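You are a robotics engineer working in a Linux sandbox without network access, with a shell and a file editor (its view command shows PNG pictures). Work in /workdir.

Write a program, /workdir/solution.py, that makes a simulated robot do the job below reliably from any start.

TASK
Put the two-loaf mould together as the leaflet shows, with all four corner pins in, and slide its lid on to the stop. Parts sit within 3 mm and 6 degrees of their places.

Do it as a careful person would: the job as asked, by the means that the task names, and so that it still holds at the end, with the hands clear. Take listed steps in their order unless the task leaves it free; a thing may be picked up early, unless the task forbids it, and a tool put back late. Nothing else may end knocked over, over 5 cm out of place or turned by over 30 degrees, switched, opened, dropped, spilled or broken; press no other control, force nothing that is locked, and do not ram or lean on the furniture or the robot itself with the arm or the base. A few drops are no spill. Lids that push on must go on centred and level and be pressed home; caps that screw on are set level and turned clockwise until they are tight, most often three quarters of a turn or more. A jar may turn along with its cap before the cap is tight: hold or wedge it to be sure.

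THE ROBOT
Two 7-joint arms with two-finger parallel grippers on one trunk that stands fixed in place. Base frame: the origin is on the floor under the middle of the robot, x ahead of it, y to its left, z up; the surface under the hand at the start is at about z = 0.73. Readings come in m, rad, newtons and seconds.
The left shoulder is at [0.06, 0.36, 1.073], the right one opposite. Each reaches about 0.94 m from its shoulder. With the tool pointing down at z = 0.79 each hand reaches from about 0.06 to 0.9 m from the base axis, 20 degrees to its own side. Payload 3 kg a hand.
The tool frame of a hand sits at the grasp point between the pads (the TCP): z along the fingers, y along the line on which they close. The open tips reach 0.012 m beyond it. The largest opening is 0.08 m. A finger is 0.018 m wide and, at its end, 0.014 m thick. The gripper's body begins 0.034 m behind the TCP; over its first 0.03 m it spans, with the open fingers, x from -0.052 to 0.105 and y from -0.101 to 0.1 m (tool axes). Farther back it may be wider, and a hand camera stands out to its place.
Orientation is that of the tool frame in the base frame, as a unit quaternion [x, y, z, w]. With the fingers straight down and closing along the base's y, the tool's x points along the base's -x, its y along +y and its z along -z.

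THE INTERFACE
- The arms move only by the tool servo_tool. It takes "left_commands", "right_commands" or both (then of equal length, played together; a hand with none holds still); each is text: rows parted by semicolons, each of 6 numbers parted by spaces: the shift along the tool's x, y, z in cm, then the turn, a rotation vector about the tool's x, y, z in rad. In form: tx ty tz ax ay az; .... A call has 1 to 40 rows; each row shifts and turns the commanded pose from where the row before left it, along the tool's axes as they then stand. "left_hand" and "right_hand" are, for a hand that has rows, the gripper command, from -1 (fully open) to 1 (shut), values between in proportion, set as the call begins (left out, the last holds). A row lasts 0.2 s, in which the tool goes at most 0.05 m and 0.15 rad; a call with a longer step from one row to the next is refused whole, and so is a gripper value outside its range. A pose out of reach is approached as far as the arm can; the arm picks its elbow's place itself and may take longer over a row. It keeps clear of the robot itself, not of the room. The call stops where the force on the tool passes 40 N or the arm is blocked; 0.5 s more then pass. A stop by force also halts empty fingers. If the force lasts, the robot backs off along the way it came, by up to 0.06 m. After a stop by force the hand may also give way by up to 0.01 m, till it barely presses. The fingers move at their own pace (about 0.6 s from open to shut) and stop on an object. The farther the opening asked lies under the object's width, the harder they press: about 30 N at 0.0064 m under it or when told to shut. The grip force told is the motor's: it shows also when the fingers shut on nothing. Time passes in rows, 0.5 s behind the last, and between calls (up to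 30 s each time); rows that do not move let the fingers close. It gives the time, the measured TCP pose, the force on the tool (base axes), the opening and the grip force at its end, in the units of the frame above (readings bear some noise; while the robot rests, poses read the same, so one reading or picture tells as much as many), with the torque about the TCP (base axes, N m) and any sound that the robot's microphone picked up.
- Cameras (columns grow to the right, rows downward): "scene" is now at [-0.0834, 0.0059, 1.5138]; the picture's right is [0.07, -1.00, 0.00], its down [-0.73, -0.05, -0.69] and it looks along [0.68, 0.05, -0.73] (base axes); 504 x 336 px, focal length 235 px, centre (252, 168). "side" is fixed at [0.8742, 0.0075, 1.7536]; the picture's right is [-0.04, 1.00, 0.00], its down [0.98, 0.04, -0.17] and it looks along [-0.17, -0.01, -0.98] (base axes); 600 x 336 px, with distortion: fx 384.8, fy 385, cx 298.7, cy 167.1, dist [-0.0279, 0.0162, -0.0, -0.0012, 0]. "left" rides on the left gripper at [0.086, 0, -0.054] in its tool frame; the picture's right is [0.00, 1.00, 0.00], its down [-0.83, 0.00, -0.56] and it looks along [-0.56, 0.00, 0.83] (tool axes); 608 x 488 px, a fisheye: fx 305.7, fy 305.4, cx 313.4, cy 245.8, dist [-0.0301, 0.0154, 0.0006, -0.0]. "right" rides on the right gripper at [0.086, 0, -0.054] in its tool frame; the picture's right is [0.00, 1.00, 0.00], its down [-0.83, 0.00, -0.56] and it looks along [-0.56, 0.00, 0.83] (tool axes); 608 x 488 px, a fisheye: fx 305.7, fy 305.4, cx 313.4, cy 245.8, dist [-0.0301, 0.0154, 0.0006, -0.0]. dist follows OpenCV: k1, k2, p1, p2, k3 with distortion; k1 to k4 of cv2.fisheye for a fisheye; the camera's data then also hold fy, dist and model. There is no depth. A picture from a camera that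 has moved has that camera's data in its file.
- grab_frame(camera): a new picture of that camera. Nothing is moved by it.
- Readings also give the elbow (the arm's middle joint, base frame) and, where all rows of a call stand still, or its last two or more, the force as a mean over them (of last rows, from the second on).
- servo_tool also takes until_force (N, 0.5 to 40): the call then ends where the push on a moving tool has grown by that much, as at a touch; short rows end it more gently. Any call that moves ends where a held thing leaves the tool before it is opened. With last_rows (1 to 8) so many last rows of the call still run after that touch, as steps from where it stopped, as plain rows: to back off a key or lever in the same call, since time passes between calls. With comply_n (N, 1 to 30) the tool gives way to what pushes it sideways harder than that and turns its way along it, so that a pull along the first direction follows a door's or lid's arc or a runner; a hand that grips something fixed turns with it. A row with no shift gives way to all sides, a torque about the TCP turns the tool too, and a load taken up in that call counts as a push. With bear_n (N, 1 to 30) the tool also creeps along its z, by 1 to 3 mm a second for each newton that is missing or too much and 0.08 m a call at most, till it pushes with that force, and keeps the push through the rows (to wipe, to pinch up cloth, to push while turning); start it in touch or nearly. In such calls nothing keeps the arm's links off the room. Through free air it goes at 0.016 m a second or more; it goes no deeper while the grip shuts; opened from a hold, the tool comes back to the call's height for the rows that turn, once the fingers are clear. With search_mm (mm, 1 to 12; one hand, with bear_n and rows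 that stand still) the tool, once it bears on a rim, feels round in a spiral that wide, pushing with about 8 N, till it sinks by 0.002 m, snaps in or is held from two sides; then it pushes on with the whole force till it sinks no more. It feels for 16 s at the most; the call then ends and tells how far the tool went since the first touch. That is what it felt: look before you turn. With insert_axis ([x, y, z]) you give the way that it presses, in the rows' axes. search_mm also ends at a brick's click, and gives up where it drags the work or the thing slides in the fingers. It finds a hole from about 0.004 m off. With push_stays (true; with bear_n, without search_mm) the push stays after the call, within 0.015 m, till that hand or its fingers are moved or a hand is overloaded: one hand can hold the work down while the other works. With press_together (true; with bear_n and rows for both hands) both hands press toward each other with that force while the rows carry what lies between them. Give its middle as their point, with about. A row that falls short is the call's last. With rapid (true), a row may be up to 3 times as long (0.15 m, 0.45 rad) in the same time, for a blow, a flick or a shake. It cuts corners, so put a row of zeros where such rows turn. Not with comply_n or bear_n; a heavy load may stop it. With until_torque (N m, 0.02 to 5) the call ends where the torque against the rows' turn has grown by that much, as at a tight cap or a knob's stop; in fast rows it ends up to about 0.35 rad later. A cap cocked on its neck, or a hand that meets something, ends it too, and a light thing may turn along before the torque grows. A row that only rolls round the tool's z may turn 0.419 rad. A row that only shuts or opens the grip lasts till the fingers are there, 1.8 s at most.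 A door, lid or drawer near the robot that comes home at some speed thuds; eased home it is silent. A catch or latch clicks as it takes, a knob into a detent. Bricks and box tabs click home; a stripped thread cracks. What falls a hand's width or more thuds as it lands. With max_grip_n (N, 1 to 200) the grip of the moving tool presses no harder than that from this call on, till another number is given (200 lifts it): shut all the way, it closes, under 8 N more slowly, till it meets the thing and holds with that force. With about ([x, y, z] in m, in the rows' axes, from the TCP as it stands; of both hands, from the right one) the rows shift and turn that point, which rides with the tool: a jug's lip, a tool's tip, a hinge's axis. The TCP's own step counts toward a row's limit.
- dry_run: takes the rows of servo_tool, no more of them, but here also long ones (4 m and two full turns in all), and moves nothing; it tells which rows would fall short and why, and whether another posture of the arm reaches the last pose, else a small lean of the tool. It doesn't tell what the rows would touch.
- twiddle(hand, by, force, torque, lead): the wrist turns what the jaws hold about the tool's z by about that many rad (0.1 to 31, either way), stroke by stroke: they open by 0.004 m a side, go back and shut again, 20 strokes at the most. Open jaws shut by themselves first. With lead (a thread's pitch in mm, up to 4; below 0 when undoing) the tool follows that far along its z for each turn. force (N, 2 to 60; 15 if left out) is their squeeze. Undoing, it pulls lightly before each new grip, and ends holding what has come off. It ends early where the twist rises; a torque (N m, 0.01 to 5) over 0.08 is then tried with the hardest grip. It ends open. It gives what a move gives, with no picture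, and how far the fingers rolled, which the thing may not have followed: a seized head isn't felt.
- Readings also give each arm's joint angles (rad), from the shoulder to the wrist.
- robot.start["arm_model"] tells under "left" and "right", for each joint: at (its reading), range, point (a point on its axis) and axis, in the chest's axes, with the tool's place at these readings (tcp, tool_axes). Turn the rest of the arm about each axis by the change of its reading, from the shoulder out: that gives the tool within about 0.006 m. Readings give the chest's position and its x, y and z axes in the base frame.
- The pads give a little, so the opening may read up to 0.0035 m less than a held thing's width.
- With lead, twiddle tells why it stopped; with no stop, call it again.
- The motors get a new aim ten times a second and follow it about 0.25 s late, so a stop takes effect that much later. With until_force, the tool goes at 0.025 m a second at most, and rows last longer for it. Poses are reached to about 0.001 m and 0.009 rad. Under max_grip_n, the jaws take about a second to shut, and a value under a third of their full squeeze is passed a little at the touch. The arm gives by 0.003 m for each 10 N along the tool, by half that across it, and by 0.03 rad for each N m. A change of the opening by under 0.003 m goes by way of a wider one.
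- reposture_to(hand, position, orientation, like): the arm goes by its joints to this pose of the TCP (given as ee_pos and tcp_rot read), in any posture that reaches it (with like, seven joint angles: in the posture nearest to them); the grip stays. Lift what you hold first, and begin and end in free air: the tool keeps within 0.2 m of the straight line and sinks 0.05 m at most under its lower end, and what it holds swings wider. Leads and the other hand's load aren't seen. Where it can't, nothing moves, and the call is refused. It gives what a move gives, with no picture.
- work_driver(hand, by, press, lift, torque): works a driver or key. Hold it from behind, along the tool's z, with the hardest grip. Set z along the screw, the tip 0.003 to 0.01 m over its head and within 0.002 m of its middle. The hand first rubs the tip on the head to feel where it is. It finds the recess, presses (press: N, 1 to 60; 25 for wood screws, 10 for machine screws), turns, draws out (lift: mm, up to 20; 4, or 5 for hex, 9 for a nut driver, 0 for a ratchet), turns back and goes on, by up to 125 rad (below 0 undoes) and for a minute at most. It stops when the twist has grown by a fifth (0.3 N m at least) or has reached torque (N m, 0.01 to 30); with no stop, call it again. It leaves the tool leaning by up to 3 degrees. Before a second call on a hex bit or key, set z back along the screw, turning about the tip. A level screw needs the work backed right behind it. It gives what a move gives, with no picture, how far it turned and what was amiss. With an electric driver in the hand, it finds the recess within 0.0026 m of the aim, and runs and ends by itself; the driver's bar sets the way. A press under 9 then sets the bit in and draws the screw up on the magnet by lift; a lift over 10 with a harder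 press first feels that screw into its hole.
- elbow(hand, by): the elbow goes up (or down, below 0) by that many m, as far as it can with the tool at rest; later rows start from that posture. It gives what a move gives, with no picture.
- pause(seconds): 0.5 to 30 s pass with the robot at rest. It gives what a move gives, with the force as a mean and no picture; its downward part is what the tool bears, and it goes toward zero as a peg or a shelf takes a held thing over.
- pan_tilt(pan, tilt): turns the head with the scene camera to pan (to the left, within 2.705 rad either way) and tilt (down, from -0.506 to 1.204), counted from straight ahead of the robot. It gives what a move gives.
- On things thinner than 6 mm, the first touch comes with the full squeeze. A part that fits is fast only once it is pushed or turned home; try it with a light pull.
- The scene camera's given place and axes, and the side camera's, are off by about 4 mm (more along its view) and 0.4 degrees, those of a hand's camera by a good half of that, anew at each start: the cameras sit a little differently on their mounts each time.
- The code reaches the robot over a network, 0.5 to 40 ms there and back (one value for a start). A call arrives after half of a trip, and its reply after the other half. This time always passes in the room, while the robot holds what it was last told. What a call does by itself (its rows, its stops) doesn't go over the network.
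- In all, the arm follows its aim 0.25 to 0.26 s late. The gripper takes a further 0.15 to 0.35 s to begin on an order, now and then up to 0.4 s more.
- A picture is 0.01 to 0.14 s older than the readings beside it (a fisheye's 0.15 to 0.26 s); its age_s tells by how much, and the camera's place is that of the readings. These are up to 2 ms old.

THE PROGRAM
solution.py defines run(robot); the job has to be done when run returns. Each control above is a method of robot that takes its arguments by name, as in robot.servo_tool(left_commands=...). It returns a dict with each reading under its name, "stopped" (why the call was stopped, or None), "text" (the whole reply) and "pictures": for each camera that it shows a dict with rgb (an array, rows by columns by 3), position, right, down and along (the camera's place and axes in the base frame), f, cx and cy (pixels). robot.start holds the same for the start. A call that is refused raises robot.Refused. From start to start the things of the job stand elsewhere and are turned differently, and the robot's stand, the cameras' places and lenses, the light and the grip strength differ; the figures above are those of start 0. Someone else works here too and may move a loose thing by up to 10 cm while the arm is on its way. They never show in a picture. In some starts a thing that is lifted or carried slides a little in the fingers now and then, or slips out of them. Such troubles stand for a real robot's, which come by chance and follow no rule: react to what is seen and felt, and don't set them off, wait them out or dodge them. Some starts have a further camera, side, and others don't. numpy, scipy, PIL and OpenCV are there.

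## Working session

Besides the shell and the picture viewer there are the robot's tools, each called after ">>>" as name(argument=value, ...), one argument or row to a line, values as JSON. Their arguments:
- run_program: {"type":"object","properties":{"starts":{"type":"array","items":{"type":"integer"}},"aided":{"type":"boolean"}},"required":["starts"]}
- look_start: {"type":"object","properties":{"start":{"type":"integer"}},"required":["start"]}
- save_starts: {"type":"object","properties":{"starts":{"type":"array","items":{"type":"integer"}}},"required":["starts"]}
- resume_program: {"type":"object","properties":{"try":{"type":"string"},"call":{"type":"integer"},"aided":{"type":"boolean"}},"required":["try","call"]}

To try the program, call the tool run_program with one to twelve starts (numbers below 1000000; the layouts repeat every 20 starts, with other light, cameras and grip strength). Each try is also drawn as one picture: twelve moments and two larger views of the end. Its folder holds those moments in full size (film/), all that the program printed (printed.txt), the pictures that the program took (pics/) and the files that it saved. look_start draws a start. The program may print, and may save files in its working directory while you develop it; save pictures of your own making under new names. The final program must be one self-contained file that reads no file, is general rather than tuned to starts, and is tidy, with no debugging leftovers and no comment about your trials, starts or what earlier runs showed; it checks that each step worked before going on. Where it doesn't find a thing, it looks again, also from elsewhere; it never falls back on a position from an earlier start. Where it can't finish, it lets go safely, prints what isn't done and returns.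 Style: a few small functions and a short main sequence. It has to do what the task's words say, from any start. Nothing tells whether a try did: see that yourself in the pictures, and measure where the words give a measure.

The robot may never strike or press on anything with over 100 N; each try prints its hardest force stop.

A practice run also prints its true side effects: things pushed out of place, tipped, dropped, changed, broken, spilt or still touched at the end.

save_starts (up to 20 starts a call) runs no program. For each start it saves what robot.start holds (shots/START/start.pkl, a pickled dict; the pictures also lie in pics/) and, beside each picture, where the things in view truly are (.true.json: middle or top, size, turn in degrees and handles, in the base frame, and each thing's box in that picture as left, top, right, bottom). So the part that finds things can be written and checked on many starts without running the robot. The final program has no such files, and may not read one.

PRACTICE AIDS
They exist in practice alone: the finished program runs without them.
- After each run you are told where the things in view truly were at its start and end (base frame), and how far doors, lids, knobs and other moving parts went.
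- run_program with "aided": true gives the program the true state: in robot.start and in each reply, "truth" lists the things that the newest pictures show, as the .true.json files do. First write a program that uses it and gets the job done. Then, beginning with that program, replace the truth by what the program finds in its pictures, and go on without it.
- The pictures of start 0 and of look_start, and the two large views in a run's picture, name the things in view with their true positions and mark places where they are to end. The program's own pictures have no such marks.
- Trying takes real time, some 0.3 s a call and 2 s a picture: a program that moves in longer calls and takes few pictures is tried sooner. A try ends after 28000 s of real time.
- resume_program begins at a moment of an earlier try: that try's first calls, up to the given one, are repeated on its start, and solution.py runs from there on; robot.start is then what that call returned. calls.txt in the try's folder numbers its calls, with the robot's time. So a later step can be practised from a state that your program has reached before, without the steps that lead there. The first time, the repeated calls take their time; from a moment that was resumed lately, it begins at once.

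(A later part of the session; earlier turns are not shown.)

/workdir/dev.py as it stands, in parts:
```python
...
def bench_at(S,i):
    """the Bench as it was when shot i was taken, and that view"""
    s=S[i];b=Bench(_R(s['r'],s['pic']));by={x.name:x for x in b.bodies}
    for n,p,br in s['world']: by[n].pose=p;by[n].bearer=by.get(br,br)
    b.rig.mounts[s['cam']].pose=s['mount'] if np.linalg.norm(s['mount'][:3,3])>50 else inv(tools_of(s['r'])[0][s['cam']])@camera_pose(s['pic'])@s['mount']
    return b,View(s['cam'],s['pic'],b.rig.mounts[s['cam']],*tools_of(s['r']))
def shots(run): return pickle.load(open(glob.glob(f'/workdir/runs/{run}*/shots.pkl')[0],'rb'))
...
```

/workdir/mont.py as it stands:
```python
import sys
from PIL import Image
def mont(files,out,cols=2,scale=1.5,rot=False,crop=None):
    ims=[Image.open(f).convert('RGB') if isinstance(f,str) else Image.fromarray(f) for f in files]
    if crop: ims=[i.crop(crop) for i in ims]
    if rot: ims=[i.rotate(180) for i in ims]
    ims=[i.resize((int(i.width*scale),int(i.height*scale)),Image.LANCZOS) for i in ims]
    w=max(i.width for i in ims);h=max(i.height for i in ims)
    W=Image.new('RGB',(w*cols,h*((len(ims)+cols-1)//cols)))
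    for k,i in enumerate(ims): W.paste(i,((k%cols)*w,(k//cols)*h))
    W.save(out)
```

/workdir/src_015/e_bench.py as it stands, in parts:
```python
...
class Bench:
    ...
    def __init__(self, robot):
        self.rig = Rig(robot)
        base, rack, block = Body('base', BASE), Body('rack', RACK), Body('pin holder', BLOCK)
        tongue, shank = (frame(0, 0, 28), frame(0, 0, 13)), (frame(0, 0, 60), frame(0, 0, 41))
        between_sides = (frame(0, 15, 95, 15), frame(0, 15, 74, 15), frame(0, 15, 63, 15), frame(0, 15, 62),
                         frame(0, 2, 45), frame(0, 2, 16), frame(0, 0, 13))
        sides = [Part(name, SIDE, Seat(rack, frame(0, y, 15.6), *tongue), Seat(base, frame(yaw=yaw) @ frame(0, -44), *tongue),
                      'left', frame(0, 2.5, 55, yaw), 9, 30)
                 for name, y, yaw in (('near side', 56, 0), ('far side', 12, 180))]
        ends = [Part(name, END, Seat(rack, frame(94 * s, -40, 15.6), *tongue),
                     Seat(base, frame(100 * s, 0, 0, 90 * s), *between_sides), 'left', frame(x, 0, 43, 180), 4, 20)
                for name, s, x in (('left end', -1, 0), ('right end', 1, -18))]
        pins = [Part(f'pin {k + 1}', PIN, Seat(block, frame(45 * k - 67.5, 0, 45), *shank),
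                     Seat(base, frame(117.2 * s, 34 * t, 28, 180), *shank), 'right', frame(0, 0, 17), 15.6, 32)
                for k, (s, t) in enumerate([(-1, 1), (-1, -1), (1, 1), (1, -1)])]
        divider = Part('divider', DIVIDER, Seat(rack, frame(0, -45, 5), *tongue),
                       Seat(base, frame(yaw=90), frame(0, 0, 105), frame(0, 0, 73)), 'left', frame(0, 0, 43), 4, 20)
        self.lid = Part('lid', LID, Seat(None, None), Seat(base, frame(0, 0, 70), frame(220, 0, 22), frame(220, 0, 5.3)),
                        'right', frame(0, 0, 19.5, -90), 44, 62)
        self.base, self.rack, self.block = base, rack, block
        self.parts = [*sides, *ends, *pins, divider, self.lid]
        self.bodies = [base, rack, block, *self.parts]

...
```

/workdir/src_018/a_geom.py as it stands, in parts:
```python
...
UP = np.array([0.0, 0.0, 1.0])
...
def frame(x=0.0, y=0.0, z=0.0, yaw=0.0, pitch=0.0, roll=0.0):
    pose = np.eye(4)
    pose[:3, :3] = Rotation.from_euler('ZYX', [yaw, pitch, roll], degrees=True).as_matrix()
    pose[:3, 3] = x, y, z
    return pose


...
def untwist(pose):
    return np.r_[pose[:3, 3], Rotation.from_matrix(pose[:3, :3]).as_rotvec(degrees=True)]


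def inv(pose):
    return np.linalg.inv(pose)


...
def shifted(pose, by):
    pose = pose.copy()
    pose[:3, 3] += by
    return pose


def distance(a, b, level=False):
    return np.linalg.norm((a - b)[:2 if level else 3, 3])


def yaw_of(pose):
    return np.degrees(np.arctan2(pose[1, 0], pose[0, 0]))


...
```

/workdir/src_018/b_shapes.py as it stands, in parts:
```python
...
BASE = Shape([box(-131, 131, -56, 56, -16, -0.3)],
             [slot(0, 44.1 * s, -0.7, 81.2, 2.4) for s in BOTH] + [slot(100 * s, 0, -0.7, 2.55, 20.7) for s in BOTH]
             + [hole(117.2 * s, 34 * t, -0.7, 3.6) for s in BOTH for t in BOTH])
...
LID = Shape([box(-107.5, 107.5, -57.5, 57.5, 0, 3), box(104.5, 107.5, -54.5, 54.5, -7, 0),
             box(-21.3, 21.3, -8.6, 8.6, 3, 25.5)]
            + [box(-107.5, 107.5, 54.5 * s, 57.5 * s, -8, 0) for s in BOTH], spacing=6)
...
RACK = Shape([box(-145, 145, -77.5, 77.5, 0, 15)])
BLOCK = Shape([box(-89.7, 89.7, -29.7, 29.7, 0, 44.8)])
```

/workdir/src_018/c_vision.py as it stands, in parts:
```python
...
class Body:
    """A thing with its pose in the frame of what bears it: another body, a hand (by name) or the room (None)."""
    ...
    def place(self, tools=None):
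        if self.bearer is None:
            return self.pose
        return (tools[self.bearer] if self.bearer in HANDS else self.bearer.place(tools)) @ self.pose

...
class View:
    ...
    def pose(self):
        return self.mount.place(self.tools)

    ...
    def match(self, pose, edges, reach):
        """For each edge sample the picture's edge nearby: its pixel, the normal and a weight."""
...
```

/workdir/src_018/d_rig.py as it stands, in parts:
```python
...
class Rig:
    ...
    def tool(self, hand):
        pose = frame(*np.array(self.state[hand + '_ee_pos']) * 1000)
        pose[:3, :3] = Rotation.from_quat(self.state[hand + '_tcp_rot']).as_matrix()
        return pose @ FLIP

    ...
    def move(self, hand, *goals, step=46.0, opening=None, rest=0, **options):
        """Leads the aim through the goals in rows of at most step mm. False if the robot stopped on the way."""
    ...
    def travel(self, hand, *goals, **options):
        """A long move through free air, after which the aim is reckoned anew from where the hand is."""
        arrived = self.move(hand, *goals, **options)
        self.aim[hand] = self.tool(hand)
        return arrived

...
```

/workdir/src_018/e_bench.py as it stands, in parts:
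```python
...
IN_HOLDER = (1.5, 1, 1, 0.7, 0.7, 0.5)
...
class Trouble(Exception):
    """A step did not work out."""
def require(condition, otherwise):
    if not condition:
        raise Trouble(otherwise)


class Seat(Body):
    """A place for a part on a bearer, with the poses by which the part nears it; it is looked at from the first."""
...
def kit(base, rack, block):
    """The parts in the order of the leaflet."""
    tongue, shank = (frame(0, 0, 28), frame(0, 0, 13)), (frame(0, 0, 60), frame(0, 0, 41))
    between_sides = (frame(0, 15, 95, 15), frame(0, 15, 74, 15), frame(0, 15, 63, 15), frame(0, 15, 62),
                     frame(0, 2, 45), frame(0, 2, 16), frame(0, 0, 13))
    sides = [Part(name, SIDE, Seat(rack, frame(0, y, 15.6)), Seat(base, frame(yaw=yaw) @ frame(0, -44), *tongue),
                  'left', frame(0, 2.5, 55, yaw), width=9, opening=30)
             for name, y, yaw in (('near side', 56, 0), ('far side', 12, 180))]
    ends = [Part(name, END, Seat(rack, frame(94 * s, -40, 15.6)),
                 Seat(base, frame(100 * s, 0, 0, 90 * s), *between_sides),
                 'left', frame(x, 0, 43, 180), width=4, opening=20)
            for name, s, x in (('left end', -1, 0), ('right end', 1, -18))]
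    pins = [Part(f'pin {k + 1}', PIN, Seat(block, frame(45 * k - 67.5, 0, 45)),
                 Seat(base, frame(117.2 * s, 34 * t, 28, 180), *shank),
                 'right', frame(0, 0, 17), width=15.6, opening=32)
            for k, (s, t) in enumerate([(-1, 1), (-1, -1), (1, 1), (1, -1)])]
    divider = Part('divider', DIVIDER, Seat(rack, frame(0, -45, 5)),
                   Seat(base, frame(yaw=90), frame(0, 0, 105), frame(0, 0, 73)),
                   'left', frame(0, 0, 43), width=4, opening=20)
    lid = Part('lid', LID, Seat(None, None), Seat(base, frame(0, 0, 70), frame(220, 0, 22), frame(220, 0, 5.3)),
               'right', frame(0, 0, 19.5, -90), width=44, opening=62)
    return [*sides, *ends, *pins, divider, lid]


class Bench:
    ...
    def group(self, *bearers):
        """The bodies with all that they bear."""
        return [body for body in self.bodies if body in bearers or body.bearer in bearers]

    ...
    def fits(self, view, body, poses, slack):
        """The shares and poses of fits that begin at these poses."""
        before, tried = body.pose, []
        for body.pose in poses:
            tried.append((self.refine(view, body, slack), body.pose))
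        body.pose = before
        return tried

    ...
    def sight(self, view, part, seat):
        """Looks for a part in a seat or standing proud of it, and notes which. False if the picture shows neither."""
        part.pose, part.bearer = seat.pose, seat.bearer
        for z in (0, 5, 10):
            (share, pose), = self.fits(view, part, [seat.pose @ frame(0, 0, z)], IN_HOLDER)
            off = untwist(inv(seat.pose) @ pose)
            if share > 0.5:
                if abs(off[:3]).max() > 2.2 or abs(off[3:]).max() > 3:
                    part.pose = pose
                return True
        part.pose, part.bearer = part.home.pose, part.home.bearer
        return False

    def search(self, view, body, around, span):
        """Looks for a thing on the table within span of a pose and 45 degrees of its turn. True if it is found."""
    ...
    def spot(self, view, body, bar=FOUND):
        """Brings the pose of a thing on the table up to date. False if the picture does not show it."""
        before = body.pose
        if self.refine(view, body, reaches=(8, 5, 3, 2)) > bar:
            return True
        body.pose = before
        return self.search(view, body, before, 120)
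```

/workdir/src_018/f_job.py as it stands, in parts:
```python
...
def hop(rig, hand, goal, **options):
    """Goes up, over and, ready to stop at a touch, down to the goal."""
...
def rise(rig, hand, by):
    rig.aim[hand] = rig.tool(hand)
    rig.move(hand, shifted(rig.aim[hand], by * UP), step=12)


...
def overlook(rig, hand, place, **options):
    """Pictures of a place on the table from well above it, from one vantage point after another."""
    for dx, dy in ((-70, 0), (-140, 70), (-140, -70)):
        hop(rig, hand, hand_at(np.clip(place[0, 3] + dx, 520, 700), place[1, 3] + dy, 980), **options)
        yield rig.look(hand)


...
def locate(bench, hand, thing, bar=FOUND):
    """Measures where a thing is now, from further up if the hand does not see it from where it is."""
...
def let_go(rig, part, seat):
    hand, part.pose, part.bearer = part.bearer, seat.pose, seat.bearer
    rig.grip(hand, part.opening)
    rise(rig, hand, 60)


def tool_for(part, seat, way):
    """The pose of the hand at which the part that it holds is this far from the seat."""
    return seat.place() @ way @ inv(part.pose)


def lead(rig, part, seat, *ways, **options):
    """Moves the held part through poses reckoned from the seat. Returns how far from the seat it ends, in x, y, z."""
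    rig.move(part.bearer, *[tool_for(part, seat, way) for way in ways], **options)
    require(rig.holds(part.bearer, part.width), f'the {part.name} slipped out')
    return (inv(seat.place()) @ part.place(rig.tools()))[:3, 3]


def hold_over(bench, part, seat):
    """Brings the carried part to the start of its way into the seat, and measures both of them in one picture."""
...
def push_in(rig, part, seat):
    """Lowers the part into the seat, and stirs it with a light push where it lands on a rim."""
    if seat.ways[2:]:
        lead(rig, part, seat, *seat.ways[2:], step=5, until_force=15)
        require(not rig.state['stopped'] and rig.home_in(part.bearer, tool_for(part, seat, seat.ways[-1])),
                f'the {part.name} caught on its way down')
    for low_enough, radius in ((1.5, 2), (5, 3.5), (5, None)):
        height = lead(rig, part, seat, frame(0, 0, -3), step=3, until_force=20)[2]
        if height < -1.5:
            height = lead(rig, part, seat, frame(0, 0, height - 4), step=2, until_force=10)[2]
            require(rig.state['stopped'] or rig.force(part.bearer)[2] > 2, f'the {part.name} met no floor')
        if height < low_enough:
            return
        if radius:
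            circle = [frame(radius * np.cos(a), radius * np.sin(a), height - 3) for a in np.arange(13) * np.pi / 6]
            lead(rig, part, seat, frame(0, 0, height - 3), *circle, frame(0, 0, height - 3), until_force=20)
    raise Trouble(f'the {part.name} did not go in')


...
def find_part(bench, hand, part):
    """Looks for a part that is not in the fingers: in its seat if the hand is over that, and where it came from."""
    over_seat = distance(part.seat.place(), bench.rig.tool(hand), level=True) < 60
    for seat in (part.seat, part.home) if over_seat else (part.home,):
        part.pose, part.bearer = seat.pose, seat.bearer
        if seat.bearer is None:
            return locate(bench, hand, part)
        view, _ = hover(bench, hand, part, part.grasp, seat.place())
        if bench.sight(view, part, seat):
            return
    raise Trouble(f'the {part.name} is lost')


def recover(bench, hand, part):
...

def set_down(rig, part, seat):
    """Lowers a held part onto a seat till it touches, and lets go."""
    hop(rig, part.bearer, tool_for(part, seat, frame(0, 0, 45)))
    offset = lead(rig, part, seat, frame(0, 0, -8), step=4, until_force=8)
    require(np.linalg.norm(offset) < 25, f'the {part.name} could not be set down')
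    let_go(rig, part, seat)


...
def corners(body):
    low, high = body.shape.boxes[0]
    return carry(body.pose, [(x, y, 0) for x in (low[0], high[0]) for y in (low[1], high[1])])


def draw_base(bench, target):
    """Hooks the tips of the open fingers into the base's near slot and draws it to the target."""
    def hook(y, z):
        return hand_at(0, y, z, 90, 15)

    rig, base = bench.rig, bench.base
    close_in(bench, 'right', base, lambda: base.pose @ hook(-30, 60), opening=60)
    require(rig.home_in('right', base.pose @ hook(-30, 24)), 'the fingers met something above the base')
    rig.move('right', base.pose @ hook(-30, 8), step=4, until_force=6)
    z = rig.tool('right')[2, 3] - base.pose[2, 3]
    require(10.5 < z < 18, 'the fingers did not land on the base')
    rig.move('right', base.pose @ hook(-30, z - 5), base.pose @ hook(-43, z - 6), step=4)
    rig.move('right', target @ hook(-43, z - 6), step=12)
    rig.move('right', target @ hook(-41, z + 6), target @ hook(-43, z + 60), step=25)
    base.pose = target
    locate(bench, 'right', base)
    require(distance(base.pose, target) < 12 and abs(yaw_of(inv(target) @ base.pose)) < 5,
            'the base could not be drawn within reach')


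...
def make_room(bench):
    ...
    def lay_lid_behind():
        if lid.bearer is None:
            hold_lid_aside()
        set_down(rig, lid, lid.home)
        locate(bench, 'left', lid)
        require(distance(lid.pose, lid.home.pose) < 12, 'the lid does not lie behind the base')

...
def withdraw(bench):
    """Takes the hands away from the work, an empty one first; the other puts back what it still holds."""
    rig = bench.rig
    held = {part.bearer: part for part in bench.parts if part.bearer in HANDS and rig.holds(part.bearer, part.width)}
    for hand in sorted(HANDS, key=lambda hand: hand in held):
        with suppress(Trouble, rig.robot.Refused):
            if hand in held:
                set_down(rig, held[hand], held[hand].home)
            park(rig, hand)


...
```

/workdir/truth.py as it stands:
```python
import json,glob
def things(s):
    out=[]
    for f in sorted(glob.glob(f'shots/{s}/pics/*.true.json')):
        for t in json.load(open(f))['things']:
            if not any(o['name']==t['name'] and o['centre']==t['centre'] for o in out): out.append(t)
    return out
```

```bash
cd /workdir; python3 - <<'E'
from truth import *
from dev import *
for s in range(20):
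    T=things(s)
    o=[];B={}
    for n,sh in (('black mould base',BASE),('black sliding lid',LID),('pin holder',BLOCK),('slotted holder',RACK)):
        x=[t for t in T if t['name']==n]
        if not x: o.append('      ?       ');continue
        x=x[0];o.append('%4.0f %4.0f %4.0f'%(x['centre'][0]*1000,x['centre'][1]*1000,x['yaw']))
        B[n]=Body(n,sh,frame(x['centre'][0]*1000,x['centre'][1]*1000,0,x['yaw']))
    e=''
    if len(B)==4:
        c,r=corners(B['pin holder']),corners(B['slotted holder']);k=c[:,1].argmax();j=r[:,1].argmin()
        e='holder corner %4.0f %4.0f  rack corner %4.0f %4.0f'%(*c[k,:2],*r[j,:2])
    print('%2d'%s,' | '.join(o),e)
E
```

```text
 0  834  -66  -82 |  628 -111  -88 |  771 -277    1 |  736  182   -6 holder corner  860 -246  rack corner  872   90
 1  842  -77  -89 |  662 -105 -100 |  744 -304  -17 |  747  201   -8 holder corner  667 -249  rack corner  880  104
 2  816 -109  -95 |  659  -98  -82 |  784 -318    8 |  733  194  -13 holder corner  869 -276  rack corner  857   86
 3  804  -99  -92 |  655  -69  -94 |  726 -297    4 |       ?        
 4  811 -110  -88 |  638  -82  -97 |       ?        |  764  188   -6 
 5  843  -77  -96 |  669 -100  -75 |  679 -303    1 |  738  193  -12 holder corner  768 -272  rack corner  864   87
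 6  800  -91  -91 |  642 -104  -92 |  697 -302    6 |  813  215    4 holder corner  783 -263  rack corner  674  128
 7  855  -76 -105 |  669 -114 -104 |  677 -290    3 |  738  203   -3 holder corner  765 -256  rack corner  879  118
 8  846  -87  -83 |  692   -9  -92 |  664 -266   21 |  715  210    3 holder corner  737 -206  rack corner  574  125
 9  816  -75  -84 |  630  -51  -93 |       ?        |  750  192   12 
10  815  -81  -97 |  647 -115  -94 |  687 -292  -12 |       ?        
11  840  -95  -74 |  643 -118  -80 |  695 -330    1 |  747  205    1 holder corner  784 -299  rack corner  603  125
12  811  -74  -94 |  658  -75  -95 |       ?        |  811  202    6 
13  808  -75  -93 |  643  -30  -83 |       ?        |  798  199    1 
14  820  -80 -103 |  630  -20  -87 |  681 -294   -2 |  734  209   -1 holder corner  592 -261  rack corner  878  129
15  809  -83  -84 |  641  -51  -83 |       ?        |  785  186   -7 
16  810  -72  -95 |  657  -99  -89 |  824 -266   -2 |       ?        
17  830  -83  -89 |  632  -40  -94 |  740 -330   -2 |  751  203   -7 holder corner  651 -297  rack corner  885  108
18  837  -52  -90 |  656  -32 -107 |  739 -283    8 |  736  198   -4 holder corner  824 -241  rack corner  875  111
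19  833  -86  -71 |  655  -95  -84 |  730 -324   -2 |  720  199   -4 holder corner  641 -291  rack corner  859  112
```

```bash
cd /workdir; python3 - <<'E'
import glob,re,numpy as np
for d in sorted(glob.glob('runs/01[678]*')):
    L=open(d+'/printed.txt').read().split('\n')
    i=[k for k,l in enumerate(L) if '== make_room' in l][0]
    R=[k for k in range(i,len(L)) if re.match(r'  #\d+ t\S+ r \[',L[k]) and 'w59' in L[k] or 'w60' in L[k]]
    g=lambda k:[float(x) for x in re.search(r'\[([^\]]*)\]',L[k]).group(1).split()]
    low=[k for k in R if g(k)[2]<762]
    if len(low)<3: continue
    a,b=g(low[1]),g(low[2])
    t=[l for l in L[low[2]:] if 'TRUE black mould base' in l][0]
    y=float(re.search(r'\[([^\]]*)\]',t).group(1).split()[1])
    ang=np.degrees(np.arctan2(b[1]-a[1],a[0]-b[0]))
    print(d[5:],'dy %.0f angle %.0f yaw0 %.0f  mismatch0 %.0f slip %.0f'%(b[1]-a[1],ang,a[3],ang+a[3],y-b[1]),L[low[2]].split('F[')[1][:18])
E
```

```text
016_start0 dy 9 angle 3 yaw0 8  mismatch0 11 slip -2 5.1 -0.9 6.6] T[-0
016_start13 dy 38 angle 12 yaw0 -3  mismatch0 9 slip -3 5.1 0.5 4.5] T[-0.
016_start14 dy 42 angle 13 yaw0 -13  mismatch0 -0 slip -1 3.6 -1.4 7.6] T[0.
016_start15 dy 24 angle 8 yaw0 6  mismatch0 14 slip -2 4.9 -1.3 8.9] T[-0
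016_start2 dy 38 angle 12 yaw0 -5  mismatch0 7 slip -2 5.3 -0.7 8.5] T[-0
016_start9 dy 11 angle 3 yaw0 6  mismatch0 9 slip -0 4.8 -1.1 8.2] T[-0
017_start10 dy 9 angle 3 yaw0 -7  mismatch0 -4 slip -11 0.4 0.0 -0.2] T[-0
017_start11 dy 76 angle 20 yaw0 16  mismatch0 36 slip -11 3.3 -1.6 8.6] T[-0
017_start12 dy 29 angle 9 yaw0 -4  mismatch0 6 slip -2 4.8 -1.4 7.5] T[-0
017_start16 dy 12 angle 4 yaw0 -5  mismatch0 -1 slip 2 3.9 -0.3 4.5] T[-0
017_start17 dy 35 angle 10 yaw0 1  mismatch0 11 slip -4 5.6 -0.9 10.1] T[-
017_start18 dy 10 angle 3 yaw0 0  mismatch0 3 slip 1 4.6 0.7 9.0] T[-0.
017_start19 dy 57 angle 16 yaw0 19  mismatch0 35 slip -8 4.1 -1.0 6.5] T[-0
017_start2 dy 39 angle 12 yaw0 -5  mismatch0 7 slip 2 5.0 -1.7 10.3] T[-
017_start20 dy 9 angle 2 yaw0 8  mismatch0 10 slip -1 3.2 -1.1 11.2] T[-
017_start22 dy 40 angle 12 yaw0 -5  mismatch0 7 slip -2 5.0 -0.5 8.5] T[-0
017_start26 dy 59 angle 20 yaw0 -1  mismatch0 19 slip -7 6.8 -0.8 8.7] T[-0
017_start29 dy 12 angle 4 yaw0 6  mismatch0 10 slip -1 3.4 -1.5 5.6] T[0.
018_start10 dy 8 angle 3 yaw0 -6  mismatch0 -4 slip 4 3.7 -1.4 5.1] T[-0
018_start21 dy 30 angle 8 yaw0 1  mismatch0 10 slip -5 6.2 0.0 6.2] T[-0.
018_start23 dy 67 angle 21 yaw0 -2  mismatch0 19 slip -9 6.4 -1.5 8.0] T[-0
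018_start24 dy 53 angle 16 yaw0 1  mismatch0 18 slip -1 3.6 -1.2 6.3] T[-0
018_start25 dy 7 angle 2 yaw0 -5  mismatch0 -4 slip 2 4.5 0.3 7.3] T[-0.
018_start27 dy 31 angle 8 yaw0 -15  mismatch0 -7 slip 1 5.9 -1.1 7.4] T[-0
018_start28 dy 61 angle 16 yaw0 7  mismatch0 23 slip -9 4.0 -1.1 5.9] T[-0
018_start30 dy 9 angle 3 yaw0 -7  mismatch0 -4 slip 0 3.3 0.5 5.7] T[-0.
018_start31 dy 76 angle 20 yaw0 16  mismatch0 36 slip -24 3.8 -1.1 7.2] T[-0
018_start32 dy 29 angle 9 yaw0 -4  mismatch0 5 slip -0 2.6 -0.3 9.2] T[-0
018_start33 dy 38 angle 12 yaw0 -3  mismatch0 9 slip -0 3.4 -1.2 6.5] T[-0
018_start34 dy 43 angle 13 yaw0 -13  mismatch0 0 slip 1 2.6 -1.3 7.7] T[-0
```

```bash
cd /workdir; python3 - <<'E'
def sub(f,a,b):
    s=open(f).read();assert s.count(a)==1,(f,a,s.count(a));open(f,'w').write(s.replace(a,b))
e,f='src/e_bench.py','src/f_job.py'
sub(e,"(frame(0, 0, 28), frame(0, 0, 13)), (frame(0, 0, 60), frame(0, 0, 41))","(frame(0, 0, 28), frame(0, 0, 15)), (frame(0, 0, 60), frame(0, 0, 41))")
sub(e,"frame(0, 2.5, 55, yaw)","frame(0, 2.5, 58, yaw)")
sub(e,"'left', frame(0, 0, 43), width=4, opening=20)\n    lid","'left', frame(0, 0, 43), width=4, opening=32)\n    lid")
sub(e,'''"""Looks for a part in a seat or standing proud of it, and notes which. False if the picture shows neither."""
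        part.pose, part.bearer = seat.pose, seat.bearer
        for z in (0, 5, 10):
            (share, pose), = self.fits(view, part, [seat.pose @ frame(0, 0, z)], IN_HOLDER)''',
'''"""Looks for a part in a seat, where it may also stand proud or lean, and notes how. False if it is not seen."""
        part.pose, part.bearer = seat.pose, seat.bearer
        for z, roll in ((0, 0), (5, 0), (10, 0), (0, 8), (0, -8), (0, 5), (0, -5)):
            (share, pose), = self.fits(view, part, [seat.pose @ frame(0, 0, z, roll=roll)], IN_HOLDER)''')
sub(f,'''    rig.aim[hand] = rig.tool(hand)
    rig.move(hand, shifted(rig.aim[hand], by * UP), step=12)''','''    rig.travel(hand, shifted(rig.aim[hand], by * UP), step=12)''')
sub(f,"((1.5, 2), (5, 3.5), (5, None))","((1.5, 2), (5, 3.5), (8, None))")
sub(f,'''        if bench.sight(view, part, seat):
            return
    raise Trouble(f'the {part.name} is lost')''','''        if bench.sight(view, part, seat):
            return
    views = overlook(bench.rig, hand, part.home.place())
    require(any(bench.spot(view, part.home.bearer) and bench.sight(view, part, part.home) for view in views),
            f'the {part.name} is lost')''')
sub(f,'''def draw_base(bench, target):
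    """Hooks the tips of the open fingers into the base's near slot and draws it to the target."""''',
'''def draw_base(bench, goal):
    """Hooks the tips of the open fingers into the base's near slot and tows it to the goal, or beside that."""''')
sub(f,'''    rig.move('right', target @ hook(-43, z - 6), step=12)
    rig.move('right', target @ hook(-41, z + 6), target @ hook(-43, z + 60), step=25)
    base.pose = target
    locate(bench, 'right', base)
    require(distance(base.pose, target) < 12 and abs(yaw_of(inv(target) @ base.pose)) < 5,
            'the base could not be drawn within reach')''',
'''    way = (goal - base.pose)[:3, 3]
    way[1] = np.clip(way[1], -0.4 * abs(way[0]), 0.4 * abs(way[0]))
    bend, end = (frame(*base.pose[:3, 3] + share * way, yaw_of(goal) - turn)
                 for share, turn in ((0.5, 0.28 * way[1]), (1, 0)))
    rig.move('right', bend @ hook(-43, z - 6), end @ hook(-43, z - 6), step=12)
    rig.move('right', end @ hook(-41, z + 6), end @ hook(-43, z + 60), step=25)
    base.pose = end
    locate(bench, 'right', base)
    require(abs(base.pose - end)[0, 3] < 12 and abs(yaw_of(inv(end) @ base.pose)) < 5,
            'the base could not be drawn within reach')''')
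sub(f,'''def set_down(rig, part, seat):
    """Lowers a held part onto a seat till it touches, and lets go."""
    hop(rig, part.bearer, tool_for(part, seat, frame(0, 0, 45)))
    offset = lead(rig, part, seat, frame(0, 0, -8), step=4, until_force=8)
    require(np.linalg.norm(offset) < 25, f'the {part.name} could not be set down')
    let_go(rig, part, seat)''','''def set_down(bench, part):
    """Puts a held part into its holder or onto its place on the table, and lets go once it rests there."""
    rig, home = bench.rig, part.home
    hop(rig, part.bearer, tool_for(part, home, home.ways[0]))
    if home.bearer:
        with suppress(Trouble):
            hold_over(bench, part, home)
            push_in(rig, part, home)
    offset = lead(rig, part, home, frame(0, 0, -8), step=4, until_force=8)
    require(np.linalg.norm(offset) < 45, f'the {part.name} could not be set down')
    let_go(rig, part, home)''')
sub(f,"set_down(rig, lid, lid.home)","set_down(bench, lid)")
sub(f,"set_down(rig, held[hand], held[hand].home)","set_down(bench, held[hand])")
sub(e,"Seat(rack, frame(0, y, 15.6)), Seat(base, frame(yaw=yaw) @ frame(0, -44), *tongue),\n                  'left'","Seat(rack, frame(0, y, 15.6), *tongue),\n                  Seat(base, frame(yaw=yaw) @ frame(0, -44), *tongue),\n                  'left'")
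sub(e,"Seat(rack, frame(94 * s, -40, 15.6))","Seat(rack, frame(94 * s, -40, 15.6), *tongue)")
sub(e,"Seat(block, frame(45 * k - 67.5, 0, 45))","Seat(block, frame(45 * k - 67.5, 0, 45), *shank)")
sub(e,"Seat(rack, frame(0, -45, 5))","Seat(rack, frame(0, -45, 5), *tongue)")
sub(e,"""LID, Seat(None, None), Seat(base, frame(0, 0, 70), frame(220, 0, 22), frame(220, 0, 5.3)),
""","""LID, Seat(None, None, frame(0, 0, 45)),
               Seat(base, frame(0, 0, 70), frame(220, 0, 22), frame(220, 0, 5.3)),
""")
E
./build.sh dev; awk 'length>120' src/*.py
python3 - <<'E'
from dev import *
S=shots('018_start34');b,v=bench_at(S,33);p=b.parts[8]
print(b.spot(v,b.rack));
for z, roll in ((0, 0), (5, 0), (10, 0), (0, 8), (0, -8), (0, 5), (0, -5)):
    (q,pose),=b.fits(v,p,[p.home.pose@frame(0,0,z,roll=roll)],IN_HOLDER);print(z,roll,round(q,2),untwist(inv(p.home.pose)@pose))
E
```

```text
True
0 0 0.44 [-0.16 -0.35 -0.05 -0.02 -0.03  0.03]
5 0 0.39 [-0.14 -0.47  4.96 -0.08 -0.02  0.03]
10 0 0.41 [ 0.2  -0.51 10.17 -0.04  0.    0.07]
0 8 0.13 [ 0.18  0.82 -0.04  7.62  0.04  0.06]
0 -8 0.9 [-0.39 -0.59 -0.14 -7.4  -0.11 -0.11]
0 5 0.29 [-0.29  0.95 -0.11  4.37 -0.06  0.06]
0 -5 0.69 [ 0.02  0.88  0.07 -6.03 -0.09 -0.27]
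```

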